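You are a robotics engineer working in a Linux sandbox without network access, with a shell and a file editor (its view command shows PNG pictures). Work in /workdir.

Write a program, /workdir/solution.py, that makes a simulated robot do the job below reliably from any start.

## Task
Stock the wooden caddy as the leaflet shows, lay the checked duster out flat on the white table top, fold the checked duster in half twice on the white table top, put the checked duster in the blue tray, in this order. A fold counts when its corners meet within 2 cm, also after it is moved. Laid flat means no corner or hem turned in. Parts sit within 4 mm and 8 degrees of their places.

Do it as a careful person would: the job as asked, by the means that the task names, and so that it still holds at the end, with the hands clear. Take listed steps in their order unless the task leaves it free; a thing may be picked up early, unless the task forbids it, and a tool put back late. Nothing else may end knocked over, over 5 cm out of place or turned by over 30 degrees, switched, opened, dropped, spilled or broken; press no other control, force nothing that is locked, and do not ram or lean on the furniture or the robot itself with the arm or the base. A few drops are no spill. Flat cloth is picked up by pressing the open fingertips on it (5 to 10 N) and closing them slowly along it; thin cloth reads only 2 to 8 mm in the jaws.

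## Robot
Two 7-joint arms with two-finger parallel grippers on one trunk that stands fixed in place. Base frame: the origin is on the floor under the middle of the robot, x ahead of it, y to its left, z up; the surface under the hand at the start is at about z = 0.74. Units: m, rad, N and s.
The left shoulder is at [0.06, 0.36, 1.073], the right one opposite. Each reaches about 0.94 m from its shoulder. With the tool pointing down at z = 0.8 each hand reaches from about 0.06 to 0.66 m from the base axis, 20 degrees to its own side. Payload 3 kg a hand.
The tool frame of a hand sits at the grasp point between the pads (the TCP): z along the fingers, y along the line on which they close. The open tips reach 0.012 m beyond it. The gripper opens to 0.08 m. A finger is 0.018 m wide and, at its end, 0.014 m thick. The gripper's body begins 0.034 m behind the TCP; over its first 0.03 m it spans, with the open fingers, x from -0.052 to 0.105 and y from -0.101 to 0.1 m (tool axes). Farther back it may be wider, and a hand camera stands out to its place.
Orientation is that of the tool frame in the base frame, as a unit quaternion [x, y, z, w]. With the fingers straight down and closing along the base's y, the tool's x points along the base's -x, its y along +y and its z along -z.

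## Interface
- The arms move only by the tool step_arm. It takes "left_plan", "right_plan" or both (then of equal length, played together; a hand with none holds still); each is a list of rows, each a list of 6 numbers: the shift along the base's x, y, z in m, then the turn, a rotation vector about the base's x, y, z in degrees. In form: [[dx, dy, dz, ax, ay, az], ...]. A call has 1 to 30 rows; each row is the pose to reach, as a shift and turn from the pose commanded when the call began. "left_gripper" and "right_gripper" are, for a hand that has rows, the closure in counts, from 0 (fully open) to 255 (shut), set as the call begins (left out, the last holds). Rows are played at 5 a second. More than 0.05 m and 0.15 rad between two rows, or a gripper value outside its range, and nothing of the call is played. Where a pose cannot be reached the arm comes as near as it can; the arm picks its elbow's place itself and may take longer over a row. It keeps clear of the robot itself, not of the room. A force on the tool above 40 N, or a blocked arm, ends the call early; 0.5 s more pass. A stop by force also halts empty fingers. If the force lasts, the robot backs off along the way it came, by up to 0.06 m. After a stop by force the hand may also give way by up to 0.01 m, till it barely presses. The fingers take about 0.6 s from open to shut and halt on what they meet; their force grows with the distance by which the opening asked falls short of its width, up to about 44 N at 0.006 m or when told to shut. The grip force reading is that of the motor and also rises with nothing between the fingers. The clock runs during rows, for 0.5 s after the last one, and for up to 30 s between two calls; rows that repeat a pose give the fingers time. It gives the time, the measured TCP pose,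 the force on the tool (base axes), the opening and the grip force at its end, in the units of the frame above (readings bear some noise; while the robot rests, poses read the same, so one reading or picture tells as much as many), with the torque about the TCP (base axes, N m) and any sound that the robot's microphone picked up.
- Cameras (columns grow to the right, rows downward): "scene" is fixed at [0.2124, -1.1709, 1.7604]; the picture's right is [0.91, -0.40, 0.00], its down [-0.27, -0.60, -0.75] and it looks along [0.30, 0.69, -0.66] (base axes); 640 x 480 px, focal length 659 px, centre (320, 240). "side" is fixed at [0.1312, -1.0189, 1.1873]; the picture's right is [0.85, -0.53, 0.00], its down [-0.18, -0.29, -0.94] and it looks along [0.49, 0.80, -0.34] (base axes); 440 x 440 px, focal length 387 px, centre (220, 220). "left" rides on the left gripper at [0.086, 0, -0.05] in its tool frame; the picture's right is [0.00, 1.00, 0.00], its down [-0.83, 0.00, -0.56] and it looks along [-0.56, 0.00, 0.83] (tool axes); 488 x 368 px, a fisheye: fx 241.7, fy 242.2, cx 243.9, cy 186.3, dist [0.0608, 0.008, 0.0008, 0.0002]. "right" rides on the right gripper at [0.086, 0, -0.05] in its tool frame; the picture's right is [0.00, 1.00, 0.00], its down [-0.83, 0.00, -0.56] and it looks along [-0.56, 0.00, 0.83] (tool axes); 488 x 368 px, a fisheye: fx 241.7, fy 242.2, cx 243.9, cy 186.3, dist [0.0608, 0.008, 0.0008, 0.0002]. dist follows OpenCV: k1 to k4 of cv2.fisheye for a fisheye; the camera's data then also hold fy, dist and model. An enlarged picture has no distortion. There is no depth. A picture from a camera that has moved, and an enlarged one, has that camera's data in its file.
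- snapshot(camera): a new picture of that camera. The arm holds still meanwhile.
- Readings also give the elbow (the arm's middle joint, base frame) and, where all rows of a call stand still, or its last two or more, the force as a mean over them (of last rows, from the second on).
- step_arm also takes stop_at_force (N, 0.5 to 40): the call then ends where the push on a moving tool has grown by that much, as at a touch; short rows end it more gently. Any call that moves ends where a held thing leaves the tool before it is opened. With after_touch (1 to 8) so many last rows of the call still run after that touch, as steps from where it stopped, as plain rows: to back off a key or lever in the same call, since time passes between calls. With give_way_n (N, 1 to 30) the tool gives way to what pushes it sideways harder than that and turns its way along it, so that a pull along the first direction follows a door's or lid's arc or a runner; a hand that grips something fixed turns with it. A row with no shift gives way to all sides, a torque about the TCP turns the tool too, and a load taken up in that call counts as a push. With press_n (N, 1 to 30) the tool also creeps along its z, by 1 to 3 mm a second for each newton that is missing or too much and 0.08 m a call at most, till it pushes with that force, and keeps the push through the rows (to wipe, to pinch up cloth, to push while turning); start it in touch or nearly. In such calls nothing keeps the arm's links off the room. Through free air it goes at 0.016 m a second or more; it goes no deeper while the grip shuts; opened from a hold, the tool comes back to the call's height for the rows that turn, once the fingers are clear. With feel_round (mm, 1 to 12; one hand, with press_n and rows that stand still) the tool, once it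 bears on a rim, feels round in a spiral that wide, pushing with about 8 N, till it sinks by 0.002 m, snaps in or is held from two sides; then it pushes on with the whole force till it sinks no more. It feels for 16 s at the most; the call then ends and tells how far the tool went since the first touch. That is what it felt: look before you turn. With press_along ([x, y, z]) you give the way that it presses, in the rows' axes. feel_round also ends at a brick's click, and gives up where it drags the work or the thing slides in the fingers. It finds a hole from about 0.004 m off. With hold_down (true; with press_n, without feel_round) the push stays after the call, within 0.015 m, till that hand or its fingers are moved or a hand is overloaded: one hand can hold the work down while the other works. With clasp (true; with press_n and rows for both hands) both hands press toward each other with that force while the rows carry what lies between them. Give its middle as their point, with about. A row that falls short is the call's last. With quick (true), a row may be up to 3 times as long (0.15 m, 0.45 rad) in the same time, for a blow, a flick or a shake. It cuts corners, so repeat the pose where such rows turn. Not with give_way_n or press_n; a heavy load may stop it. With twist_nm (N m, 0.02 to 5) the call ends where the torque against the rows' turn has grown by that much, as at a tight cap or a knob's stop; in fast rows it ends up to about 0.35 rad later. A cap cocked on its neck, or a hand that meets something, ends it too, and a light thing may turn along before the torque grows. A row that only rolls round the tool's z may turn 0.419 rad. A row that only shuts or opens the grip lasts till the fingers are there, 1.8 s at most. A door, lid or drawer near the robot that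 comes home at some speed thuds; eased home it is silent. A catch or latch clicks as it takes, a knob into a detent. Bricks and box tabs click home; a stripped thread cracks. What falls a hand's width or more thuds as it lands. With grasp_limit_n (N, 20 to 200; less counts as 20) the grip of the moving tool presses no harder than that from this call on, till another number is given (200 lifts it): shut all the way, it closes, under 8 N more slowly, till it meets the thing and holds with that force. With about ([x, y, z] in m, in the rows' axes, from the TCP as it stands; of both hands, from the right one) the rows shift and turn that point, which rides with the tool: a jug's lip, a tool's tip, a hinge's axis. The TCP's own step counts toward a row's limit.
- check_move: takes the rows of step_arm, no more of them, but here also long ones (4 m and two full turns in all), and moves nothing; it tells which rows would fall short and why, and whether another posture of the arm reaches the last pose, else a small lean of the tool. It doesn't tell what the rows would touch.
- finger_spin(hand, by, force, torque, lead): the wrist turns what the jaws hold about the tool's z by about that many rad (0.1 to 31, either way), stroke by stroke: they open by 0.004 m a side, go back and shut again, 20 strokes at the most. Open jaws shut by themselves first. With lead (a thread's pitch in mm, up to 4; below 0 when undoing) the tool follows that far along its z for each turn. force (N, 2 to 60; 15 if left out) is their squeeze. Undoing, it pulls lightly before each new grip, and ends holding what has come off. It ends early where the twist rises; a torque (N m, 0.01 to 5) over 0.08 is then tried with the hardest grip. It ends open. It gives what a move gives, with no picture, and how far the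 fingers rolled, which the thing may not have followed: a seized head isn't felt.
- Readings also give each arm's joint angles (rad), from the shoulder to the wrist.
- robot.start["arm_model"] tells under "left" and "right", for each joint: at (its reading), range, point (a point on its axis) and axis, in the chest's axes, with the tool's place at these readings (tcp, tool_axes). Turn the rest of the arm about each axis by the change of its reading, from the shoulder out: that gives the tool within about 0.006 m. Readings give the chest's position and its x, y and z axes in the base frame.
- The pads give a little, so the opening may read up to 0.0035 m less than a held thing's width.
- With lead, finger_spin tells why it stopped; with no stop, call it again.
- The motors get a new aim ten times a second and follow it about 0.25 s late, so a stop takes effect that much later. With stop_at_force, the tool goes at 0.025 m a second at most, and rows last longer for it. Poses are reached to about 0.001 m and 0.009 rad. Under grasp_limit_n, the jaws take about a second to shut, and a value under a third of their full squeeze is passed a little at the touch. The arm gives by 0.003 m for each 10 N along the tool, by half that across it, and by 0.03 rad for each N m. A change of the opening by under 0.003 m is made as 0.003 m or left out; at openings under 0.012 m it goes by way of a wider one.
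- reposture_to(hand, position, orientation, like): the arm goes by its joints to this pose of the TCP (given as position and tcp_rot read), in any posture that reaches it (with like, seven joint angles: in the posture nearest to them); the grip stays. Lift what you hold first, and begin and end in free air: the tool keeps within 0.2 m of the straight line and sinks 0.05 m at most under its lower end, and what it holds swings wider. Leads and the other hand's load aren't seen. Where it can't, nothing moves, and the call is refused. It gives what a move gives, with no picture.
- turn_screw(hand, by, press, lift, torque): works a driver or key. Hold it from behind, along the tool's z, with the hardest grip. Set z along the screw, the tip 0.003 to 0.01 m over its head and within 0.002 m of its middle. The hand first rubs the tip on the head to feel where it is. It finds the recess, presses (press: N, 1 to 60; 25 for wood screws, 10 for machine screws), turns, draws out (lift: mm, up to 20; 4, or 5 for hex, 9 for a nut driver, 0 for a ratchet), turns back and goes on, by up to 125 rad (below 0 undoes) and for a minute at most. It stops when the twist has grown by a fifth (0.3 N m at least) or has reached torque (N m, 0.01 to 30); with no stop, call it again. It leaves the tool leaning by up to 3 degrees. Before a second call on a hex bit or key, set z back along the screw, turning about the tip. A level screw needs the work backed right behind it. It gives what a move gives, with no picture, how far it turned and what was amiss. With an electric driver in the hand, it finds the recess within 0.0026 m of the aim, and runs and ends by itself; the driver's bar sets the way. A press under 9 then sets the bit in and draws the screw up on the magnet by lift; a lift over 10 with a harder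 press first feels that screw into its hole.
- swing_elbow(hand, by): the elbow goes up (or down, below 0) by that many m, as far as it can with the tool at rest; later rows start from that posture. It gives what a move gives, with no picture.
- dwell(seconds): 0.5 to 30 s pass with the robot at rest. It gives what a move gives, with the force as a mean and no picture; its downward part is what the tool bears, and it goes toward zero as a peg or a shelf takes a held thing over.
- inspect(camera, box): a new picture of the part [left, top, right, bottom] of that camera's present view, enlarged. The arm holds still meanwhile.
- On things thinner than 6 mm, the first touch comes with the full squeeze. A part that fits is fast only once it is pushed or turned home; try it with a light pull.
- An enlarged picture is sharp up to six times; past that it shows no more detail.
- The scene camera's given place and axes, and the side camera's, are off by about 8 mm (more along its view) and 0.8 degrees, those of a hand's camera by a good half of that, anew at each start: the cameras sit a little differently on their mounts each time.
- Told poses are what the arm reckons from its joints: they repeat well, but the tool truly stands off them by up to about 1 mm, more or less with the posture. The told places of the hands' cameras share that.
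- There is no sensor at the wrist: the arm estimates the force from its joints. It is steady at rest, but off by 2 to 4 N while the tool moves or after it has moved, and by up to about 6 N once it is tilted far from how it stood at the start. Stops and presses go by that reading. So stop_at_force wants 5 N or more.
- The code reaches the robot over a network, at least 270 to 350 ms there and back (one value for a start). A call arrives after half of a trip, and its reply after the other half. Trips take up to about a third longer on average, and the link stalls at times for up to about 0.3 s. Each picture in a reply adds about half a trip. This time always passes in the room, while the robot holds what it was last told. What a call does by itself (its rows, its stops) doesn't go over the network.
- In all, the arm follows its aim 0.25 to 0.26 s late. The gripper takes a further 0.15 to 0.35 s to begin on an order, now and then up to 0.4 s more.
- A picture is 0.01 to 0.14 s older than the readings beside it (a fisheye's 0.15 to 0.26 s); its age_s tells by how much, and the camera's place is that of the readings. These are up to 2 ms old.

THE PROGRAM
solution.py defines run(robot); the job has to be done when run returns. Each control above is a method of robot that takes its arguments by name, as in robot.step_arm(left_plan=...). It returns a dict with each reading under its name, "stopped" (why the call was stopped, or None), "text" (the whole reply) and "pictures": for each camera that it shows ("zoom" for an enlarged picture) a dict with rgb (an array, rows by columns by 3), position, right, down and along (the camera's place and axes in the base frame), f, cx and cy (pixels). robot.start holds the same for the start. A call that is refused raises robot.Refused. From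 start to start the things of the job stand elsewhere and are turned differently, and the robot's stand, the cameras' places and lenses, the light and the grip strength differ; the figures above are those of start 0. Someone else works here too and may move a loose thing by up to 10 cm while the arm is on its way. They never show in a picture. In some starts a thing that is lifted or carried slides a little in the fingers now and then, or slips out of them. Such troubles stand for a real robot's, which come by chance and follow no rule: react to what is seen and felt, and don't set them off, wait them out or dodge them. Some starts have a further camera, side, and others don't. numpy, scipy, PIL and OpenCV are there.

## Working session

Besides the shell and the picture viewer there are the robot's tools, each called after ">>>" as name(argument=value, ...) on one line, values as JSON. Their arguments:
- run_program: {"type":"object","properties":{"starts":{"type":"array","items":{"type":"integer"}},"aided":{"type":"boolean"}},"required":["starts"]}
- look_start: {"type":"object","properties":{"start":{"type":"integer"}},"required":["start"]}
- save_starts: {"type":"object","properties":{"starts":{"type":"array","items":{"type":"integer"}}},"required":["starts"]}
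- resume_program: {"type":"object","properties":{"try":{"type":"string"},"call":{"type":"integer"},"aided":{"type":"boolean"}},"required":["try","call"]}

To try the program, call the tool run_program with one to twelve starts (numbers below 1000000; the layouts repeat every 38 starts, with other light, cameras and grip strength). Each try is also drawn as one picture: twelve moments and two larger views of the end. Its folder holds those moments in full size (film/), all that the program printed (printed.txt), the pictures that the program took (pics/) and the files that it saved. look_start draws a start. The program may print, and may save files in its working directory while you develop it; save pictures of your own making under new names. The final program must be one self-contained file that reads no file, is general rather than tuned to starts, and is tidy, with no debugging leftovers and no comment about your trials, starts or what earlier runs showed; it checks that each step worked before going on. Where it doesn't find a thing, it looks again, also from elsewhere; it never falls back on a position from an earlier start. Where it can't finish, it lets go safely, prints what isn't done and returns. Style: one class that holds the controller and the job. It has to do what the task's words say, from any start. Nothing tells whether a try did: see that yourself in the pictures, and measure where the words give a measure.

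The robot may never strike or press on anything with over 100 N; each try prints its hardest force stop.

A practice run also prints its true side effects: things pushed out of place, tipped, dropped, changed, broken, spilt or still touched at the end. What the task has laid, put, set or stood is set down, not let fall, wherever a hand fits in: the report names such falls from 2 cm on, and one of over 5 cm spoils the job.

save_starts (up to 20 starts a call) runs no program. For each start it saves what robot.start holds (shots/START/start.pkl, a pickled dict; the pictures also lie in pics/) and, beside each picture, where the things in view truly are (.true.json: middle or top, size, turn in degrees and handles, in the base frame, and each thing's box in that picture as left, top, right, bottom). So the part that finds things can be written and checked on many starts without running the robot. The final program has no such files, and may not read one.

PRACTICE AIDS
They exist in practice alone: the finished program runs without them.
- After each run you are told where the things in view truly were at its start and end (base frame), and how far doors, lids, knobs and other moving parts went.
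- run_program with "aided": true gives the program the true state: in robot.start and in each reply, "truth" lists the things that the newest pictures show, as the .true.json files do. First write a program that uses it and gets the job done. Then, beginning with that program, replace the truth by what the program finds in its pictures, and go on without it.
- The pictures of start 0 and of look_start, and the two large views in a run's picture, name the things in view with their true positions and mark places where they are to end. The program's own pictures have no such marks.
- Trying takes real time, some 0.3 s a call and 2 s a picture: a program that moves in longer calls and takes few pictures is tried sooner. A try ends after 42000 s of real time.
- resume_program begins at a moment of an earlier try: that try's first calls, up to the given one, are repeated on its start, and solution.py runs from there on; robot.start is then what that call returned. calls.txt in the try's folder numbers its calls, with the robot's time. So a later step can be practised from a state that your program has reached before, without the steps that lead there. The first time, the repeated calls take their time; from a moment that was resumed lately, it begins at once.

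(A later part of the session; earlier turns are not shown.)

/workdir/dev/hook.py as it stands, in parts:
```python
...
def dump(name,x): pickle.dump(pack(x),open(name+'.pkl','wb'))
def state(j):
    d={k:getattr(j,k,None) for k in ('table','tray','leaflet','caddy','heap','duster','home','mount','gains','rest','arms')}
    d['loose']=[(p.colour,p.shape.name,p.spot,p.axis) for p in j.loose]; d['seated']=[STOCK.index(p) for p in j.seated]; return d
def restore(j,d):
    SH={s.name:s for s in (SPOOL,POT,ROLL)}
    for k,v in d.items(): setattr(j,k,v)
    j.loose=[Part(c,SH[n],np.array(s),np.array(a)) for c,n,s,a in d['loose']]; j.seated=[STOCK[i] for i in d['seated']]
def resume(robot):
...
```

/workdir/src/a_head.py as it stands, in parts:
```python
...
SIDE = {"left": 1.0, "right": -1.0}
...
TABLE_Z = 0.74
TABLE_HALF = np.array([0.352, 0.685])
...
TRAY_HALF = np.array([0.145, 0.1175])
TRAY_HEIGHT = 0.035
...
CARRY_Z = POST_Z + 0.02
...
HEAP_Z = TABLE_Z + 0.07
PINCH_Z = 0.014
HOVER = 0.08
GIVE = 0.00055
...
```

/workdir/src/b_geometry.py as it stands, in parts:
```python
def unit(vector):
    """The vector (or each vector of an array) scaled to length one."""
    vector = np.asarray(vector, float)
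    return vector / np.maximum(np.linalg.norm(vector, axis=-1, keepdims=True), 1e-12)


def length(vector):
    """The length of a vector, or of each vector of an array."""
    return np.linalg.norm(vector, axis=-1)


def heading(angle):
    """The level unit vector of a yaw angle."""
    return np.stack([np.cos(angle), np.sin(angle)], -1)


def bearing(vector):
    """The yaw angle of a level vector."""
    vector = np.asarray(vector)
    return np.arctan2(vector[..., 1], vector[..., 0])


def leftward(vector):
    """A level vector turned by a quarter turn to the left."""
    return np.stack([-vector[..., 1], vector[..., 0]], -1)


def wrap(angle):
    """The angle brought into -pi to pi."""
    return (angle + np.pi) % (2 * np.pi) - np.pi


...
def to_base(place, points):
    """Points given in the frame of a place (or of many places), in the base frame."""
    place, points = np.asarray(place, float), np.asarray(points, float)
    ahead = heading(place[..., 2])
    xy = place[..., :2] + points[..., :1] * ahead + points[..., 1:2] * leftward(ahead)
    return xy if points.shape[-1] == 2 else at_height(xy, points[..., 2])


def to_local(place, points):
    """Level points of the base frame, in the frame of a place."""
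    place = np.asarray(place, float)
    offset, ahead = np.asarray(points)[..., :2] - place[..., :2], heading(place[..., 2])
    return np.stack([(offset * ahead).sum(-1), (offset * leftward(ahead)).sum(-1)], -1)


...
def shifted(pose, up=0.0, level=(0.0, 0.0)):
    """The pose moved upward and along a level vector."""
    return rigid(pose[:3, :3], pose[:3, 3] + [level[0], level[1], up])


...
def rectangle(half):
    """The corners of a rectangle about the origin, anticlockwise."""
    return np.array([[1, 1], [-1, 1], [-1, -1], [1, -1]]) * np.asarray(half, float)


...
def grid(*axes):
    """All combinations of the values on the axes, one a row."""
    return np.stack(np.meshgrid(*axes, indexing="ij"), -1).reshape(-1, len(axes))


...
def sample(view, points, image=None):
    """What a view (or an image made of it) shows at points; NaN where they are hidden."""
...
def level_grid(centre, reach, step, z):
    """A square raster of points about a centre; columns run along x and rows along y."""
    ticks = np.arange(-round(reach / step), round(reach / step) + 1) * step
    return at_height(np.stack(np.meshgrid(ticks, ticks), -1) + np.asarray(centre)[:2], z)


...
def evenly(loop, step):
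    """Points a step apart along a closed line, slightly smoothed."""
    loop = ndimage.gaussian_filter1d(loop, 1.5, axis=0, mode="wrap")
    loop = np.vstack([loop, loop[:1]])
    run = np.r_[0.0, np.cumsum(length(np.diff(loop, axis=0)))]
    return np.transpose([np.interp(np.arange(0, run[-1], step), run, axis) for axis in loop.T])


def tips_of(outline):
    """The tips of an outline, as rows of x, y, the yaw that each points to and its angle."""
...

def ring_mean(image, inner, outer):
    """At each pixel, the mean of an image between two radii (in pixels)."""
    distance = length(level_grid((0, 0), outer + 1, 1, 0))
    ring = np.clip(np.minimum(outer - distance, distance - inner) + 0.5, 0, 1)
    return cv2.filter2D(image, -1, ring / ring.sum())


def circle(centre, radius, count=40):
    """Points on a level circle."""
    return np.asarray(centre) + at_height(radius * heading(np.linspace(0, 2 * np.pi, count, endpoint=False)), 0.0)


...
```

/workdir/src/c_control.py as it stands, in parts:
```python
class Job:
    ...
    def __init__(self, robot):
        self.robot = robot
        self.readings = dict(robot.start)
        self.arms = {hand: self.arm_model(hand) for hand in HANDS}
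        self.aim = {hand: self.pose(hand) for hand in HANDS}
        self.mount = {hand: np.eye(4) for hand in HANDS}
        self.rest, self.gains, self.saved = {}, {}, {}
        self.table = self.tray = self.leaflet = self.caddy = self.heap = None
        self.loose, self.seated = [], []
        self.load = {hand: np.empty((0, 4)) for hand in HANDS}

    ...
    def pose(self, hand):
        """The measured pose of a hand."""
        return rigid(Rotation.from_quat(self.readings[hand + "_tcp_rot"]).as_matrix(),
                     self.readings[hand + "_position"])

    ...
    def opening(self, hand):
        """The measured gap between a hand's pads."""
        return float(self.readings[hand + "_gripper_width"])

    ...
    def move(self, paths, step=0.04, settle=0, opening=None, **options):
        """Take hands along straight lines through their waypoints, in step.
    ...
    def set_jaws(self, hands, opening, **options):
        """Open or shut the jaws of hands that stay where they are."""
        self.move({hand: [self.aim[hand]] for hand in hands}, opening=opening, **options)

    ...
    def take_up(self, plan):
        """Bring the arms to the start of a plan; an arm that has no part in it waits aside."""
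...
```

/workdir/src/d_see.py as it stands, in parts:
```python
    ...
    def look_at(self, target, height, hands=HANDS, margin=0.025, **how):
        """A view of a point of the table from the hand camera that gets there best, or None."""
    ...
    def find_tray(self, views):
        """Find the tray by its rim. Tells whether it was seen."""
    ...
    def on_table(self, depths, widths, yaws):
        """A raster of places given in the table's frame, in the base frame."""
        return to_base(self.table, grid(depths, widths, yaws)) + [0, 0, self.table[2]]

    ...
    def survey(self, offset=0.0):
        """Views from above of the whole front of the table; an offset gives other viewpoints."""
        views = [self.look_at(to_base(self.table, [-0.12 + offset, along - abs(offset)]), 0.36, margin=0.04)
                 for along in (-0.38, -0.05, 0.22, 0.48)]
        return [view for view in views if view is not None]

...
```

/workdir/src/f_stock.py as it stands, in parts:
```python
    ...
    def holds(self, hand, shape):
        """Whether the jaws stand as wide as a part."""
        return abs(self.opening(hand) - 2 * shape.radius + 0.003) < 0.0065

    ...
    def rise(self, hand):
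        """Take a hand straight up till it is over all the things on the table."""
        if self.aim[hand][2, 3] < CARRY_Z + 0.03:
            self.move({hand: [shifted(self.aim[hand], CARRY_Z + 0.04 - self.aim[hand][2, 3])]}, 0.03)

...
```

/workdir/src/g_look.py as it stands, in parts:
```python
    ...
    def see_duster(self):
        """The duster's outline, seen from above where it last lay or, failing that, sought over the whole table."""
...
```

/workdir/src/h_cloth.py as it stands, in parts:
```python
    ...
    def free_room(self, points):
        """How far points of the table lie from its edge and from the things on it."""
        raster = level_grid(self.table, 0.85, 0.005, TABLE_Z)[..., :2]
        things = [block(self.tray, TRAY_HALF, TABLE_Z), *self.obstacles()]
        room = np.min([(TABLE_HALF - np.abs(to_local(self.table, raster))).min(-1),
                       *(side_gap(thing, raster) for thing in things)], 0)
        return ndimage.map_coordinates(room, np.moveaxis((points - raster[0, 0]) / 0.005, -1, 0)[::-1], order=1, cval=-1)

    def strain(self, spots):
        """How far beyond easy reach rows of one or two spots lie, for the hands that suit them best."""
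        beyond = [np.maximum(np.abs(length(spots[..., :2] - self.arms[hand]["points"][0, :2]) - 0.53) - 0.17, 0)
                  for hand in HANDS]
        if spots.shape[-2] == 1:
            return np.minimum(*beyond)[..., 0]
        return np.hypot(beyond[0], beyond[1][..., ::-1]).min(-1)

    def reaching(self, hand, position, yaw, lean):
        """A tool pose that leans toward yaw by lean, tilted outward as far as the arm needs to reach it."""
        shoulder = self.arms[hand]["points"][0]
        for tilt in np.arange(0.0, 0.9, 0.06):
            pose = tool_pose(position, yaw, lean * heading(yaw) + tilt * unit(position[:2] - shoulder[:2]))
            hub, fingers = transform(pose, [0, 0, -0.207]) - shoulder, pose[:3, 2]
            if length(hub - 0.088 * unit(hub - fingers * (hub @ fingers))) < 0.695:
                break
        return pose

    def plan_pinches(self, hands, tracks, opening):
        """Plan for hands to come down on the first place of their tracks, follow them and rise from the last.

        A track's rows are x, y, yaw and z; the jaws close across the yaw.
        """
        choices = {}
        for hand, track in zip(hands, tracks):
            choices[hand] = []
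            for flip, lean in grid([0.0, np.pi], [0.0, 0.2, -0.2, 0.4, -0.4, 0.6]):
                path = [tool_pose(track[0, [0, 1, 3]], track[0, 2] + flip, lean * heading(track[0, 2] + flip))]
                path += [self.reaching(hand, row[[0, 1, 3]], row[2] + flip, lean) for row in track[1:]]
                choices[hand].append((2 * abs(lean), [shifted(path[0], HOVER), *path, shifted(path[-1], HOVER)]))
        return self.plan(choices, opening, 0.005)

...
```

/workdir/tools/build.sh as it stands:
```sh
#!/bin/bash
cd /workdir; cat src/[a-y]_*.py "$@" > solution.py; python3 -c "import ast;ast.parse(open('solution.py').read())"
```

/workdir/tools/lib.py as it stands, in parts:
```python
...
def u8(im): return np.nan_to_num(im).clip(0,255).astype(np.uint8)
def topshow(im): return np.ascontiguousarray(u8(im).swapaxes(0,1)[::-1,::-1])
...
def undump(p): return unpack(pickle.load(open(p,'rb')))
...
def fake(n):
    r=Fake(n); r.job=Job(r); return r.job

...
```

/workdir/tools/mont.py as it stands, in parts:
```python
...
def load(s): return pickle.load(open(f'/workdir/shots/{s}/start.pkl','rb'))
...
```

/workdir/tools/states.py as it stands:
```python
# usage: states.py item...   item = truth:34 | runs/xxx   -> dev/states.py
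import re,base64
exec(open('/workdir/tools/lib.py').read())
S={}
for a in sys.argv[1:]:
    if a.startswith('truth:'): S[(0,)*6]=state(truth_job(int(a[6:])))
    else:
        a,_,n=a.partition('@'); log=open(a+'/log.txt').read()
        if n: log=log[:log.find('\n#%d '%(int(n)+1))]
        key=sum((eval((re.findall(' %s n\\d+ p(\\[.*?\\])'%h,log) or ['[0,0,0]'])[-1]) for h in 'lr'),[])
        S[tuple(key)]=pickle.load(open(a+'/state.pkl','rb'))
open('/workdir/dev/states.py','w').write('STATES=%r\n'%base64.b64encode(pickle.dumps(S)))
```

View /workdir/view/a.png

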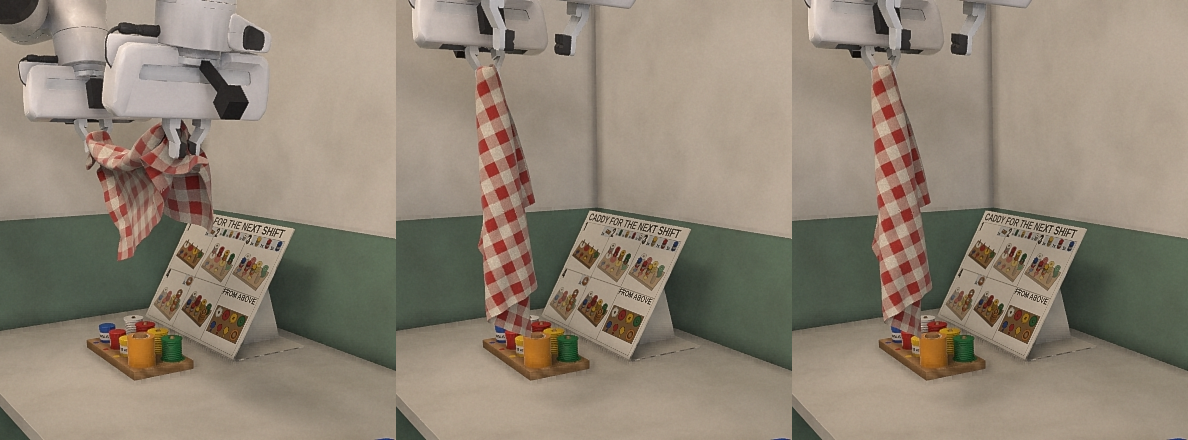

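```bash
cd /workdir && python3 - <<'E'
p='/workdir/src/h_cloth.py'; s=open(p).read()
head=s[:s.index('    def plan_pinches')]
head=head.replace('''        return ndimage.map_coordinates(room, np.moveaxis((points - raster[0, 0]) / 0.005, -1, 0)[::-1], order=1, cval=-1)''','''        cells = np.moveaxis((points - raster[0, 0]) / 0.005, -1, 0)[::-1]
        return ndimage.map_coordinates(room, cells, order=1, cval=-1)''')
body='''    def plan_pinches(self, tracks, opening, flips=(0.0, np.pi)):
        """Plan for hands to come down on the first place of their tracks, follow them and rise from the last.

        A track's rows are x, y, yaw and z; the jaws close across the yaw.
        """
        choices = {}
        for hand, track in tracks.items():
            choices[hand] = []
            for flip, lean in grid(flips, [0.0, 0.2, -0.2, 0.4, -0.4, 0.6]):
                path = [self.reaching(hand, row[[0, 1, 3]], row[2] + flip, lean) for row in track]
                choices[hand].append((2 * abs(lean) + 20 * abs(path[0][2, 1]),
                                      [shifted(path[0], HOVER), *path, shifted(path[-1], HOVER)]))
        return self.plan(choices, opening, 0.005)

    def follow(self, plan, first, last, step, **options):
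        """Take the hands through a stretch of their planned paths."""
        return self.move({hand: way["path"][first:last] for hand, way in plan.items()}, step, **options)

    def pinch(self, plan, opening, press):
        """Pinch up cloth where a plan comes down. Gives the least thickness that a hand holds."""
        self.take_up(plan)
        self.move({hand: [way["path"][0], *(shifted(way["path"][1], up) for up in (0.014, 0.005, 0.0))]
                   for hand, way in plan.items()}, 0.025, opening=opening)
        self.bear_down(plan, 0.0, press)
        return min(map(self.opening, plan))

    def bear_down(self, hands, opening, press, strokes=None):
        """Press the fingertips on the cloth, work the jaws along it, stroke it as told and ease off again."""
        push = {"press_n": press, "press_along": [0, 0, -1]}
        self.move({hand: [self.aim[hand]] for hand in hands}, settle=4, **push)
        self.set_jaws(hands, opening, grasp_limit_n=200, **push)
        if strokes:
            self.move({hand: [shifted(self.aim[hand], level=strokes[hand])] for hand in hands}, 0.008, **push)
        self.move({hand: [shifted(self.aim[hand], 0.005 + GIVE * press)] for hand in hands}, settle=2)
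        self.aim.update({hand: self.pose(hand) for hand in hands})

    def let_go(self, hands, opening):
        """Open the jaws and rise."""
        self.set_jaws(hands, opening)
        self.move({hand: [shifted(self.aim[hand], HOVER)] for hand in hands}, 0.025)

    def put_down(self):
        """After a mishap, bring what the hands still hold well over the table, lower it and let go."""
        hands = [hand for hand in HANDS if self.opening(hand) < 0.02 or self.aim[hand][2, 3] < CARRY_Z]
        if not hands:
            return
        spots = np.array([self.aim[hand][:3, 3] for hand in hands])
        inward = max(0.2 - TABLE_HALF[0] - to_local(self.table, spots)[:, 0].min(), 0) * heading(self.table[2])
        if any(THINNEST < self.opening(hand) < 0.02 for hand in hands):
            low = PINCH_Z + 0.03 if self.free_room(spots[:, :2] + inward).min() > 0.12 else CARRY_Z
            sink = max(spots[:, 2].min() - low, 0)
            self.move({hand: [shifted(self.aim[hand], up, inward) for up in (0.01, -sink)] for hand in hands}, 0.025)
        self.let_go(hands, TIP_SPAN)

    @staticmethod
    def lay_track(hold, end, hang, over_edge):
        """Rows of x, y, yaw and z along which cloth that hangs at hold is drawn out flat to end.

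        Either its tail is set on the table, or all of it is lowered before the table and drawn up over the edge.
        """
        if over_edge:
            edge = hang + EDGE_GAP
            slope = [(edge + 0.05, hang), (edge + 0.05, 0.03), (edge, 0.012), (0.0, 0.012)]
        else:
            slope = [(hang + DRAG, hang - 0.015), (0.42 * hang + DRAG, 0.68 * hang),
                     (0.1 * hang + 0.65 * DRAG, 0.3 * hang), (0.0, 0.012)]
        aloft = np.linspace(hold, to_base(end, [-slope[0][0], 0.0, end[2]]), 4)
        return np.array([*([*place, PINCH_Z + hang + 0.015] for place in aloft),
                         *([*to_base(end, [-back, 0.0, end[2]]), PINCH_Z + up] for back, up in slope)])

    def lay_ends(self, grip, hang, width, over_edge):
        """The places to which a grip may draw cloth, and how ill each suits for room and reach."""
        along = np.arange(-0.6, 0.6, 0.02)
        if over_edge:
            ends = self.on_table([hang + EDGE_GAP - TABLE_HALF[0]], along, [0.0])
        else:
            ends = self.on_table(np.arange(-0.31, 0.2, 0.02), along, np.radians(np.arange(-180, 180, 10)))
        room = self.free_room(to_base(ends[:, None], grid(np.linspace(-hang - DRAG, 0.03, 8),
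                                                          np.linspace(-0.5, 0.5, 7) * width))).reshape(-1, 8, 7)
        costs = 2 * np.exp(-room[:, 2:].min((1, 2)) / 0.025) + (0 if over_edge else np.exp(-room.min((1, 2)) / 0.03))
        for hand, pinch in grip.items():
            for back, easy in ((0.0, 0.68), (hang, 0.7)):
                reach = length(to_base(ends, pinch[:2] - [back, 0]) - self.arms[hand]["points"][0, :2])
                costs += 40 * np.maximum(reach - easy, 0.38 - reach).clip(0) ** 2
        return ends, costs

    def plan_lay(self, grips, hang, width, ways, opening, flips=(0.0, np.pi)):
        """Plan to lift cloth and draw it out flat where there is most room. Gives the plan and where it ends.

        grips are the (cost, hold, grip) to choose from: the hold (x, y, yaw, z) faces the way the cloth is to be
        drawn, and the grip gives each hand's pinch (x, y, yaw) in its frame. ways are the values of over_edge.
        """
        options = []
        for (cost, hold, grip), over_edge in itertools.product(grips, ways):
            start = self.plan_pinches(tracks_of(grip, hold[None]), opening, flips)
            if start is None:
                continue
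            ends, costs = self.lay_ends(grip, hang, width, over_edge)
            facing = bearing(grip["left"][:2]) - np.pi / 2 if len(grip) == 2 else -hold[2]
            turns = wrap(ends[:, 2] + facing) - wrap(hold[2] + facing)
            costs += cost + ways.index(over_edge) + 0.15 * np.abs(turns) + sum(way["cost"] for way in start.values())
            costs += (len(grip) - 1) * 2 * np.maximum(np.abs(wrap(ends[:, 2] + facing)) - 1.0, 0) ** 2
            for _ in range(6):
                best = costs.argmin()
                options.append((costs[best], hold, grip, np.array([*ends[best, :2], hold[2] + turns[best]]), over_edge))
                costs[length(ends[:, :2] - ends[best, :2]) + 0.15 * np.abs(turns - turns[best]) < 0.05] = np.inf
        for cost, hold, grip, end, over_edge in sorted(options, key=lambda option: option[0]):
            rows = np.vstack([hold, self.lay_track(hold[:3], end, hang, over_edge)])
            plan = cost < 25 and self.plan_pinches(tracks_of(grip, rows), opening, flips)
            print("  lay", round(cost, 2), list(grip), hold, end, over_edge, plan and [way["index"] for way in plan.values()])
            if plan:
                return plan, end
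        return None, None

    # ------------------------------------------------------------ laying the duster flat

    def trail(self, tips):
        """Lift the duster by one tip, so that it untwists, and trail it out on the table. Gives where the tip lies."""
        tips = tips[np.argsort(tips[:, 3] - 10 * length(tips[:, :2] - self.duster))[:3]]
        grips = [(0.7 * rank, np.array([*tip_pinch(tip), PINCH_Z + 0.01]), {hand: np.zeros(3)})
                 for rank, tip in enumerate(tips) for hand in HANDS]
        plan, end = self.plan_lay(grips, LONGEST_HANG, 0.14, [False], TIP_SPAN)
        if plan is None:
            raise RuntimeError("no hand can get at the duster")
        if self.pinch(plan, TIP_SPAN, 8) < THINNEST:
            raise RuntimeError("the fingers did not catch the duster")
        self.follow(plan, 2, 6, 0.03, settle=6)
        self.follow(plan, 6, -1, 0.025)
        self.duster = to_base(end, [-0.2, 0.0])
        self.let_go(plan, TIP_SPAN)
        return end[:2]

    def plan_stretch(self, pair):
        """Plan to pinch two tips, the first with the left hand, lift them side by side and draw them apart."""
        pinches = np.array([tip_pinch(tip) for tip in pair])
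        across = pinches[0, :2] - pinches[1, :2]
        hold = np.array([*pinches[:, :2].mean(0), bearing(-leftward(across))])
        aloft = np.array([*to_base(self.table, [-0.2, to_local(self.table, self.caddy)[1] - 0.4]), 0.0])
        tracks = {}
        for hand, pinch in zip(HANDS, pinches):
            side = SIDE[hand]
            local = np.array([0.0, side * length(across) / 2, wrap(pinch[2] - hold[2] - side * np.pi / 2)])
            rows = [(hold, local, 0.008), (hold, local, 0.15)]
            rows += [(hold + share * (aloft - hold), [0.0, local[1] * (1 - 0.15 * share), local[2] * (1 - share)], up)
                     for share, up in ((0.0, 0.25), (0.5, 0.38), (1.0, 0.38))]
            rows += [(aloft, [0.0, side * 0.26, 0.0], 0.38)]
            tracks[hand] = np.array([[*to_base(place, spot[:2]), place[2] + spot[2] + side * np.pi / 2, PINCH_Z + up]
                                     for place, spot, up in rows])
        return self.plan_pinches(tracks, TIP_SPAN) if abs(hold[2]) < 2.0 else None

    def spread(self, pair, plan, diagonal):
        """Pinch two tips as planned, pull the duster taut between them and draw it out. Gives where they lie."""
        if self.pinch(plan, TIP_SPAN, 8) < THINNEST:
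            raise RuntimeError("the fingers did not catch the duster")
        self.follow(plan, 2, 6, 0.03, settle=2)
        if not self.follow(plan, 6, 7, 0.0065, stop_at_force=5) or min(map(self.opening, HANDS)) < THINNEST:
            raise RuntimeError("it slipped from the fingers")
        self.move({hand: [shifted(self.aim[hand], level=(0.0, -0.008 * SIDE[hand]))] for hand in HANDS})
        left, right = (self.aim[hand][:3, 3] for hand in HANDS)
        span = length(left - right)
        hang = np.sqrt(max(diagonal ** 2 - (span + 0.08) ** 2, (0.52 * diagonal) ** 2)) + 0.02
        forward = -leftward(unit(pair[0, :2] - pair[1, :2])) @ heading(pair[:, 2]).sum(0)
        print("  taut", span, diagonal, hang, forward)
        self.note_hang()
        grips = []
        for way, splay in grid([1.0, -1.0], [0.75, 0.4, 0.0]):
            hold = np.array([*(left + right)[:2] / 2, np.arccos(way), left[2]])
            grip = {hand: np.array([0.0, way * SIDE[hand] * span / 2,
                                    bearing(-leftward(self.aim[hand][:2, 1])) - hold[2] - way * SIDE[hand] * splay])
                    for hand in HANDS}
            grips.append((12 * max(-way * forward - 0.4, 0) - 2 * splay, hold, grip))
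        plan, end = self.plan_lay(grips, hang, span + 0.08, [True, False], 0.0, [0.0])
        if plan is None:
            raise RuntimeError("the hands cannot lay the duster out")
        self.follow(plan, 1, 6, 0.03, settle=3)
        self.follow(plan, 6, -1, 0.02)
        self.duster = to_base(end, [-hang / 2, 0.0])
        self.bear_down(HANDS, TIP_SPAN, 7, {hand: 0.028 * unit(unit(self.aim[hand][:2, 3] - end[:2]) + heading(end[2]))
                                            for hand in HANDS})
        self.move({hand: [shifted(self.aim[hand], HOVER)] for hand in HANDS}, 0.025)
        return [self.aim[hand][:2, 3] for hand in HANDS]

    def open_up(self, outline, handled):
        """Lift the duster and lay it down more open. handled lists the spots last held, each with its credit.

        A tip that hung free is a corner of the duster; one that was held is less to be trusted. Gives the new list.
        """
        tips, diagonal = tips_of(outline), length(outline[::4, None] - outline[::4]).max()
        credits = np.clip((2.5 - tips[:, 3]) / 0.8, 0, 1)
        for spot, credit in handled:
            credits[length(tips[:, :2] - spot) < 0.08] *= credit
        print("  tips", np.c_[tips, credits].round(3).tolist(), diagonal)
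        pairs = [list(pair) for pair in itertools.permutations(range(len(tips)), 2) if handled and diagonal > 0.3]

        def merit(pair):
            across = np.subtract(*tips[pair, :2])
            side = np.interp(length(across) / diagonal, [0.35, 0.55, 0.72, 0.86, 0.94], [-1.0, 0.4, 1.0, 1.0, 0.3])
            return credits[pair].sum() + side + 0.1 * unit(across)[1]

        for pair in sorted(pairs, key=merit, reverse=True)[:8]:
            plan = self.plan_stretch(tips[pair])
            print("  pair", pair, merit(pair), plan and [way["cost"] for way in plan.values()])
            if plan is not None:
                return list(zip(self.spread(tips[pair], plan, max(diagonal, 0.44)), 0.7 * credits[pair]))
        return [(self.trail(tips), 0.5)]

    # ------------------------------------------------------------ the tray

    def plan_drag(self, goal):
        """Plan to take the tray by one of its walls and draw it to a place."""
        start, self.tray = self.tray, None
        rows = np.array([[*place, TABLE_Z + TRAY_HEIGHT - 0.008]
                         for place in (start, (*goal[:2], start[2] + wrap(2 * (goal[2] - start[2])) / 2))])
        plans = [self.plan_pinches(tracks_of({hand: np.array([*heading(way) * (TRAY_HALF - 0.002), way + np.pi / 2])},
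                                             rows), 0.04)
                 for hand in HANDS for way in np.arange(4) * np.pi / 2]
        self.tray = start
        return min(filter(None, plans), key=lambda plan: sum(way["cost"] for way in plan.values()), default=None)

    def see_tray(self):
        """Find the tray anew, from close by or, failing that, over the whole table."""
        view = self.look_at(self.tray, 0.36, slant=0.15)
        if not (view is not None and self.find_tray([view]) or self.find_tray(self.survey())):
            raise RuntimeError("the tray was not found")

    def drag_tray(self, goal):
        """Draw the tray over the table to a place, and see that it stands there."""
        for _ in range(4):
            if length(self.tray[:2] - goal[:2]) < 0.015 and abs(wrap(2 * (self.tray[2] - goal[2]))) < 0.2:
                return
            plan = self.plan_drag(goal)
            if plan is None:
                raise RuntimeError("no hand can move the tray there")
            self.take_up(plan)
            self.move({hand: [way["path"][0], shifted(way["path"][1], 0.03)] for hand, way in plan.items()}, opening=0.04)
            if not self.follow(plan, 1, 2, 0.005, stop_at_force=8):
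                self.set_jaws(plan, 0.0, grasp_limit_n=200)
                self.follow(plan, 2, 3, 0.02)
                self.tray = goal
            self.let_go(plan, 0.04)
            self.see_tray()
        raise RuntimeError("the tray would not go to its place")
'''
open(p,'w').write(head+body)
p='/workdir/src/a_head.py'; s=open(p).read()
s=s.replace('PINCH_Z = 0.014\n','PINCH_Z = TABLE_Z + 0.014\nTHINNEST = 0.0012\nTIP_SPAN = 0.046\nLONGEST_HANG = 0.5\nDRAG = 0.06\nEDGE_GAP = 0.025\n'); open(p,'w').write(s)
p='/workdir/src/b_geometry.py'; s=open(p).read()
s=s.replace('''def ring_mean''','''def tip_pinch(tip):
    """The place at which a tip of cloth is pinched: the sharper it is, the farther in."""
    return to_base(tip[:3], [-np.interp(tip[3], [0.7, 1.5], [0.045, 0.033]), 0.0, tip[2]])


def tracks_of(grip, rows):
    """Each hand's rows of x, y, yaw and z, as a grip (each hand's place in it) goes along rows."""
    return {hand: np.c_[to_base(rows[:, :3], place[:2]), rows[:, 2] + place[2], rows[:, 3]]
            for hand, place in grip.items()}


def ring_mean''',1); open(p,'w').write(s)
p='/workdir/src/c_control.py'; s=open(p).read()
s=s.replace('self.caddy = self.heap = None','self.caddy = self.heap = self.duster = None'); open(p,'w').write(s)
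E
cat > dev/f1.py <<'E'
def cloth(job,n=5):
    if job.heap is not None:
        job.duster,job.heap=job.heap[:2],None
        job.see_tray(); job.home=job.tray
        job.drag_tray(job.on_table([-0.15],[-0.54],[0.0])[0])
    handled=[]
    for k in range(n):
        print('===== round',k)
        O,V=job.see_duster()
        d=job.truth['checked duster']
        if d['lies_open']>0.965: break
        try: handled=job.open_up(O,handled)
        except RuntimeError as e:
            print('TROUBLE',e); job.put_down(); handled=[]
    else: job.see_duster()
E
cat > dev/c14.py <<'E'
def run(robot):
    job=resume(robot)
    try: cloth(job)
    except Exception: traceback.print_exc(file=sys.stdout)
    dump('state',state(job))
E
cat > tools/dust.py <<'E'
# montage of duster views: dust.py cols size runs...
exec(open('/workdir/tools/lib.py').read())
def tile(f,size,half=0.33):
    D=undump(f); O=D['outline']; c=(O.min(0)+O.max(0))/2; st=2*half/size
    R=level_grid(c,half,st,TABLE_Z+0.002); im=u8(sample(D['views'][-1],R)).copy()
    px=lambda p:tuple(np.int32(np.round((np.array(p[:2])-R[0,0,:2])/st)).tolist())
    for t in tips_of(O): cv2.line(im,px(t),px(to_base(t[:3],[0.03,0])),(0,0,255),1)
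    if D['truth']:
        for q in D['truth']['own_corners']: cv2.circle(im,px(q),2,(0,220,0),-1)
    return topshow(im),'%s.%s %s'%(f.split('start')[1].split('/')[0],f[-6:-4].lstrip('0'),D['truth'] and D['truth']['lies_open'])
if __name__=='__main__':
    cols,size=int(sys.argv[1]),int(sys.argv[2]); T=[]
    for r in sys.argv[3:]: T+=[tile(f,size) for f in (sorted(glob.glob(r+'/dust*.pkl')) if not r.endswith('pkl') else [r])]
    montage([t[0] for t in T],cols,'/workdir/view/a.png',[t[1] for t in T])
E
cat > /tmp/t2.py <<'E'
exec(open('/workdir/tools/lib.py').read())
for s in (0,33):
    j=fake(s); restore(j,pickle.load(open('/workdir/runs/023_start%d/state.pkl'%s,'rb'))); j.note_hang=lambda:0
    j.duster,j.heap=j.heap[:2],None
    t=time.time(); g=j.on_table([-0.15],[-0.54],[0.0])[0]; p=j.plan_drag(g); print({h:(w['index'],w['cost']) for h,w in p.items()},time.time()-t); j.tray=g
    O=undump('/workdir/runs/040_start0/dust01.pkl')['outline']; O=O-O.mean(0)+j.duster
    t=time.time(); h=j.open_up(O,[]); print(h,time.time()-t)
    O=evenly(to_base([*j.duster,0.2],np.concatenate(np.linspace(rectangle((0.14,0.19)),np.roll(rectangle((0.14,0.19)),-1,0),150,axis=1))),0.002)
    fol=j.follow
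    def follow(plan,a,b,st,**k):
        if 'stop_at_force' in k:
            j.move({h:[shifted(w['path'][6],0,(0,-SIDE[h]*0.1))] for h,w in plan.items()}); return True
        return fol(plan,a,b,st,**k)
    j.follow=follow
    for H in ([(O[0],0.5),(O[-180],0.5)],[(O[140],0.5),(O[330],0.5)]):
        t=time.time(); h=j.open_up(O,H); print(h,time.time()-t)
E
python3 /tmp/t2.py
```

```text
{'right': (np.int64(6), np.float64(0.013828626940058507))} 0.287487268447876
  tips [[0.707, -0.238, -0.695, 1.772, 0.91], [0.547, -0.062, 2.047, 1.572, 1.0], [0.632, -0.251, -2.059, 1.849, 0.814]] 0.23841275154476146
  lay 0.56 ['right'] [ 0.562  -0.0917  2.0467  0.764 ] [0.5073 0.0322 2.1393] False [np.int64(6)]
[(array([0.5073, 0.0322]), 0.5)] 4.281457424163818
  tips [[0.713, 0.077, 0.991, 1.604, 0.5], [0.441, 0.022, 2.551, 1.603, 1.0], [0.517, -0.35, -2.143, 1.611, 1.0], [0.789, -0.294, -0.582, 1.606, 0.5]] 0.46935866441559637
  pair [1, 2] 3.097976535454459 [np.float64(0.030718598997874734), np.float64(0.05558025148130316)]
  taut 0.304 0.46935866441559637 0.28989174841404913 -1.4012589393975223
  lay 0.17 ['left', 'right'] [ 0.5275 -0.1946  3.1416  1.134 ] [ 0.4772 -0.1893  3.1865] False [np.int64(0), np.int64(0)]
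[(array([ 0.4497, -0.0186]), np.float64(0.7)), (array([ 0.4651, -0.3619]), np.float64(0.7))] 6.882434844970703
  tips [[0.713, 0.077, 0.991, 1.604, 1.0], [0.441, 0.022, 2.551, 1.603, 0.5], [0.517, -0.35, -2.143, 1.611, 0.5], [0.789, -0.294, -0.582, 1.606, 1.0]] 0.46935866441559637
  pair [0, 3] 3.0979874947365795 None
  pair [3, 0] 2.9020125052634205 None
  pair [1, 2] 2.097976535454459 [np.float64(0.0037649347336497735), np.float64(0.0064488536251675645)]
  taut 0.304 0.46935866441559637 0.28989174841404913 -1.4012589393975223
  lay 0.17 ['left', 'right'] [ 0.5275 -0.1946  3.1416  1.134 ] [ 0.4772 -0.1893  3.1865] False [np.int64(0), np.int64(0)]
[(array([ 0.4497, -0.0186]), np.float64(0.35)), (array([ 0.4651, -0.3619]), np.float64(0.35))] 7.173098802566528
{'right': (np.int64(6), np.float64(0.010390857987080244))} 0.35665225982666016
  tips [[0.838, -0.186, -0.695, 1.772, 0.91], [0.678, -0.01, 2.047, 1.572, 1.0], [0.763, -0.199, -2.059, 1.849, 0.814]] 0.23841275154476146
  lay 0.54 ['left'] [ 0.6927 -0.0398  2.0467  0.764 ] [0.5985 0.4267 1.5736] False [np.int64(6)]
[(array([0.5985, 0.4267]), 0.5)] 2.922402858734131
  tips [[0.698, 0.44, 0.991, 1.604, 0.5], [0.425, 0.385, 2.551, 1.603, 1.0], [0.501, 0.013, -2.143, 1.611, 1.0], [0.773, 0.069, -0.582, 1.606, 0.5]] 0.46935866441559687
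  pair [1, 2] 3.0979765354544586 [np.float64(0.027054023321628012), np.float64(0.0398227470317554)]
  taut 0.304 0.46935866441559687 0.28989174841405 -1.4012589393975212
  lay 1.43 ['left', 'right'] [ 0.6302 -0.179   3.1416  1.134 ] [ 0.5601 -0.1535  3.1444] False [np.int64(0), np.int64(0)]
[(array([0.5399, 0.0183]), np.float64(0.7)), (array([ 0.5408, -0.3253]), np.float64(0.7))] 6.924022674560547
  tips [[0.698, 0.44, 0.991, 1.604, 1.0], [0.425, 0.385, 2.551, 1.603, 0.5], [0.501, 0.013, -2.143, 1.611, 0.5], [0.773, 0.069, -0.582, 1.606, 1.0]] 0.46935866441559687
  pair [0, 3] 3.0979874947365795 None
  pair [3, 0] 2.9020125052634205 None
  pair [1, 2] 2.0979765354544586 [np.float64(0.021918427016837133), np.float64(0.018806084663476545)]
  taut 0.304 0.46935866441559687 0.28989174841405 -1.4012589393975212
  lay 1.43 ['left', 'right'] [ 0.6302 -0.179   3.1416  1.134 ] [ 0.5601 -0.1535  3.1444] False [np.int64(0), np.int64(0)]
[(array([0.5399, 0.0183]), np.float64(0.35)), (array([ 0.5408, -0.3253]), np.float64(0.35))] 7.091156005859375
```

```bash
cd /workdir && python3 - <<'E'
p='/workdir/src/h_cloth.py'; s=open(p).read()
old=s[s.index('    def strain(self'):s.index('    def reaching(self')]
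s=s.replace(old,'''    def work_spot(self):
        """The middle of the room for the duster: before the robot, but well off the caddy."""
        along = min(to_local(self.table, [0.55, 0.0])[1], to_local(self.table, self.caddy)[1] - 0.42)
        return to_base(self.table, [-0.18, along])

''')
s=s.replace("aloft = np.array([*to_base(self.table, [-0.2, to_local(self.table, self.caddy)[1] - 0.4]), 0.0])","aloft = np.array([*self.work_spot(), 0.0])")
s=s.replace("        for hand, pinch in grip.items():\n            for back, easy","        costs += 3 * length(to_base(ends, [-0.45 * hang, 0.0]) - self.work_spot())\n        for hand, pinch in grip.items():\n            for back, easy")
open(p,'w').write(s)
E
sed -i 's/to_base(\[\*j.duster,0.2\]/to_base([*j.work_spot(),0.2]/' /tmp/t2.py; python3 /tmp/t2.py | grep -v tips | cut -c1-200;  python3 tools/states.py runs/023_start{0,3,6,12,18,33} && tools/build.sh dev/hook.py dev/states.py dev/f1.py dev/c14.py
```

```text
{'right': (np.int64(6), np.float64(0.013828626940058507))} 0.2763233184814453
  lay 0.82 ['right'] [ 0.562  -0.0917  2.0467  0.764 ] [0.4855 0.0713 1.9648] False [np.int64(6)]
[(array([0.4855, 0.0713]), 0.5)] 4.205602407455444
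  pair [1, 2] 3.0979765354544586 [np.float64(0.03387106768317228), np.float64(0.06637231986441047)]
  taut 0.304 0.4693586644155964 0.28989174841404924 -1.4012589393975228
  lay 0.37 ['left', 'right'] [ 0.5484 -0.2137  3.1416  1.134 ] [ 0.4563 -0.1703  3.1865] False [np.int64(0), np.int64(0)]
[(array([0.4288, 0.0005]), np.float64(0.7)), (array([ 0.4442, -0.3428]), np.float64(0.7))] 6.754530429840088
  pair [0, 3] 3.0979874947365795 [np.float64(0.03540554879060955), np.float64(0.036069039760548)]
  taut 0.304 0.4693586644155964 0.28989174841404924 1.4123141920439128
  lay -1.1 ['left', 'right'] [ 0.5484 -0.2137  0.      1.134 ] [ 0.6899 -0.1798  0.0449] True [np.int64(0), np.int64(2)]
[(array([ 0.7019, -0.0073]), np.float64(0.7)), (array([ 0.7174, -0.3505]), np.float64(0.7))] 6.772173643112183
{'right': (np.int64(6), np.float64(0.010390857987080244))} 0.3399374485015869
  lay 0.92 ['right'] [ 0.6927 -0.0398  2.0467  0.764 ] [0.5994 0.1067 1.5736] False [np.int64(0)]
[(array([0.5994, 0.1067]), 0.5)] 2.896101474761963
  pair [1, 2] 3.097976535454459 [np.float64(0.03636268779777418), np.float64(0.025770883395541434)]
  taut 0.30400000000000005 0.46935866441559637 0.2898917484140491 -1.4012589393975248
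  lay 2.01 ['left', 'right'] [ 0.6503 -0.199   3.1416  1.134 ] [ 0.5601 -0.1535  3.1444] False [np.int64(1), np.int64(0)]
[(array([0.5399, 0.0183]), np.float64(0.7)), (array([ 0.5408, -0.3253]), np.float64(0.7))] 6.809053182601929
  pair [0, 3] 3.0979874947365795 [np.float64(0.038704722419641076), np.float64(0.038373200286312505)]
  taut 0.30400000000000005 0.46935866441559637 0.2898917484140491 1.4123141920439075
  lay 0.49 ['left', 'right'] [ 0.6503 -0.199   0.      1.134 ] [ 0.7931 -0.1728  0.0028] True [np.int64(4), np.int64(0)]
[(array([ 0.8124, -0.0009]), np.float64(0.7)), (array([ 0.8134, -0.3445]), np.float64(0.7))] 5.97134256362915
```

>>> resume_program(try="023_start0", call=224, aided=true)

```text
start 0: the program ran to its end; ended at 701 s after 104 calls; force stops 0; side effects: none; picture: runs/042_start0/film.png
truly, at the start (base frame, m): wooden caddy middle [0.66, 0.216, 0.78], turned -86.0 degrees; white sleeving spool middle [0.523, 0.24, 0.762], turned -17.0 degrees; red sleeving spool middle [0.424, 0.304, 0.762], turned -158.0 degrees; yellow sleeving spool middle [0.492, 0.041, 0.762], turned -63.0 degrees; green sleeving spool middle [0.713, 0.41, 0.762], turned 6.0 degrees; blue terminal pot middle [0.446, 0.237, 0.764], turned -117.0 degrees; red terminal pot middle [0.526, 0.165, 0.764], turned -179.0 degrees; yellow terminal pot middle [0.65, 0.507, 0.764], turned 78.0 degrees; amber tape roll middle [0.53, 0.38, 0.749], turned -110.0 degrees; amber tape roll middle [0.468, 0.496, 0.749], turned 65.0 degrees; amber tape roll middle [0.574, 0.499, 0.749], turned 162.0 degrees; checked duster middle [0.627, -0.164, 0.765], its own corners [[0.549, -0.064, 0.743], [0.617, -0.151, 0.741], [0.72, -0.239, 0.741], [0.623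, -0.098, 0.775]], 17% lying open; white table top top [0.723, -0.097, 0.74], turned -88.0 degrees; tray top [0.619, -0.489, 0.744], turned -104.0 degrees; blue tray middle [0.619, -0.489, 0.757], turned -104.0 degrees; caddy leaflet middle [0.916, 0.292, 0.873], turned -89.0 degrees
truly, at the end (base frame, m): wooden caddy middle [0.664, 0.212, 0.78], turned -89.0 degrees; white sleeving spool middle [0.699, 0.304, 0.78], turned -11.0 degrees; red sleeving spool middle [0.699, 0.243, 0.78], turned -161.0 degrees; yellow sleeving spool middle [0.7, 0.181, 0.78], turned -67.0 degrees; green sleeving spool middle [0.7, 0.12, 0.78], turned -27.0 degrees; blue terminal pot middle [0.636, 0.306, 0.77], turned -95.0 degrees; red terminal pot middle [0.636, 0.248, 0.77], turned 171.0 degrees; yellow terminal pot middle [0.636, 0.193, 0.77], turned -13.0 degrees; amber tape roll middle [0.634, 0.123, 0.767], turned -139.0 degrees; amber tape roll middle [0.634, 0.124, 0.786], turned 20.0 degrees; amber tape roll middle [0.635, 0.124, 0.805], turned 122.0 degrees; checked duster middle [0.57, -0.174, 0.742], its own corners [[0.72, 0.033, 0.748], [0.41, 0.022, 0.742], [0.413, -0.376, 0.75], [0.712, -0.339, 0.741]], 95% lying open; white table top top [0.723, -0.097, 0.74], turned -88.0 degrees; tray top [0.596, -0.644, 0.744], turned -88.0 degrees
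```

```bash
cd /workdir; r=$(ls -d runs/* | tail -1); echo $r; grep -v "^#" $r/log.txt | sed 's/np.float64//g;s/np.int64//g' | cut -c1-260; grep "stopped\|left the" $r/log.txt | cut -c1-250; python3 tools/dust.py 3 400 $r
```

```text
runs/042_start0
  MOVED blue tray [0.618, -0.486, 0.758] [0.596, -0.643, 0.757] -103.0 -88.0 tilt 0
===== round 0
  DUSTER 1 [[0.549, -0.064], [0.617, -0.151], [0.72, -0.239], [0.623, -0.098]] adj [110. 135. 174.  87.] 0.811 0.17
  tips [[0.706, -0.246, -0.747, 1.843, 0.822], [0.533, -0.087, 2.57, 1.5, 1.0], [0.63, -0.257, -2.109, 1.831, 0.836]] 0.23705198564528593
  lay 0.87 ['right'] [ 0.5608 -0.1045  2.5697  0.764 ] [0.4873 0.0313 2.1393] False [(6)]
  MOVED checked duster [0.606, -0.097, 0.765] [0.599, -0.087, 0.753] None None tilt None
===== round 1
  DUSTER 2 [[0.473, 0.081], [0.523, -0.082], [0.707, -0.243], [0.589, -0.141]] adj [170. 245. 156. 251.] 0.79 0.27
  tips [[0.695, -0.272, -1.378, 1.255, 1.0], [0.457, 0.074, 2.193, 0.563, 0.5]] 0.41985494620286906
  pair [1, 0] 1.8823761199593037 [(0.029961163866330576), (0.032582850766627654)]
  taut 0.39990252562343237 0.44 0.2488 -0.41735754036359013
  lay -0.98 ['left', 'right'] [ 0.5482 -0.2135  0.      1.1333] [ 0.6506 -0.2216  0.0449] True [(0), (2)]
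  MOVED checked duster [0.615, -0.231, 0.754] [0.623, -0.248, 0.747] None None tilt None
  MOVED checked duster [0.623, -0.248, 0.747] [0.631, -0.257, 0.747] None None tilt None
===== round 2
  DUSTER 3 [[0.647, -0.011], [0.479, -0.131], [0.687, -0.449], [0.542, -0.369]] adj [207. 380. 166. 373.] 0.772 0.47
  tips [[0.687, -0.48, -1.353, 1.551, 0.7], [0.638, -0.009, 1.759, 0.871, 0.35], [0.48, -0.132, 2.723, 1.685, 1.0]] 0.47469109405011445
  pair [2, 0] 2.7859693310270273 [(0.04103870749543598), (0.030506455007865398)]
  taut 0.3407008952145562 0.47469109405011445 0.2668393689060595 -0.8908668720067079
  lay 0.71 ['left', 'right'] [ 0.5483 -0.2136  3.1416  1.1346] [ 0.4781 -0.2093  3.1865] False [(0), (4)]
===== round 3
  DUSTER 4 [[0.734, 0.006], [0.421, -0.012], [0.483, -0.375], [0.721, -0.409]] adj [314. 369. 242. 415.] 0.77 0.84
  tips [[0.717, -0.393, -0.692, 1.866, 0.793], [0.728, 0.001, 0.734, 1.583, 1.0], [0.423, -0.009, 2.724, 1.208, 0.7], [0.48, -0.401, -2.361, 1.622, 0.49]] 0.48511256253706436
  pair [1, 0] 2.892936698113776 [(0.05880504817607819), (0.02357527686979002)]
  taut 0.33940331465676643 0.48511256253706436 0.2722585325192735 1.5113533207636591
  lay -1.2 ['left', 'right'] [ 0.5477 -0.2141  0.      1.1329] [ 0.6732 -0.2006  0.0449] True [(0), (2)]
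  MOVED checked duster [0.511, -0.214, 0.743] [0.55, -0.213, 0.744] None None tilt None
  MOVED checked duster [0.551, -0.211, 0.743] [0.56, -0.197, 0.743] None None tilt None
===== round 4
  DUSTER 5 [[0.716, 0.003], [0.408, 0.001], [0.424, -0.405], [0.647, -0.355]] adj [308. 406. 229. 365.] 0.768 0.84
  tips [[0.679, -0.372, -0.775, 1.981, 0.36], [0.713, 0.005, 0.707, 1.236, 0.7], [0.411, 0.0, 2.291, 1.614, 1.0], [0.43, -0.403, -2.199, 1.779, 0.902]] 0.49704278879302205
  pair [2, 3] 3.0017514525372664 [(0.0314646447875666), (0.0392784611944468)]
  taut 0.3170004574129192 0.49704278879302205 0.3190688394083838 -1.248732318412742
  lay 0.6 ['left', 'right'] [ 0.5483 -0.2135  3.1416  1.1339] [ 0.4572 -0.1902  3.1865] False [(0), (0)]
  MOVED checked duster [0.583, -0.182, 0.743] [0.572, -0.177, 0.742] None None tilt None
  DUSTER 6 [[0.72, 0.033], [0.41, 0.022], [0.413, -0.376], [0.712, -0.339]] adj [310. 398. 301. 372.] 0.754 0.95
#35 499.8/148 step  l n18 p[0.5478, -0.0055, 1.1333] f[-0.2, -3.9, -0.8] w0.0028 r n18 p[0.5487, -0.4214, 1.1344] f[-1.9, 2.7, 0.2] w0.0044  stop_at_force stopped in row 12 (right hand): the force on the tool changed by as much as was asked; the comm
#54 555.4/269 step  l n18 p[0.5485, -0.0352, 1.1346] f[-0.5, -1.3, 0.5] w0.002 r n18 p[0.548, -0.3919, 1.134] f[-0.7, -0.1, 1.0] w0.0032  stop_at_force stopped in row 7 (right hand): the force on the tool changed by as much as was asked; the commande
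#73 610.4/372 step  l n18 p[0.5471, -0.0364, 1.1329] f[-0.7, -4.2, 0.2] w0.0022 r n18 p[0.5483, -0.3918, 1.1338] f[-0.4, 1.0, 0.4] w0.0016  stop_at_force stopped in row 6 (left hand): the force on the tool changed by as much as was asked; the command
#93 666.9/484 step  l n17 p[0.548, -0.047, 1.1339] f[-1.3, -3.6, 0.0] w0.0018 r n17 p[0.5485, -0.38, 1.1341] f[1.3, 2.4, -0.1] w0.0026  stop_at_force stopped in row 4 (right hand): the force on the tool changed by as much as was asked; the commanded 
```

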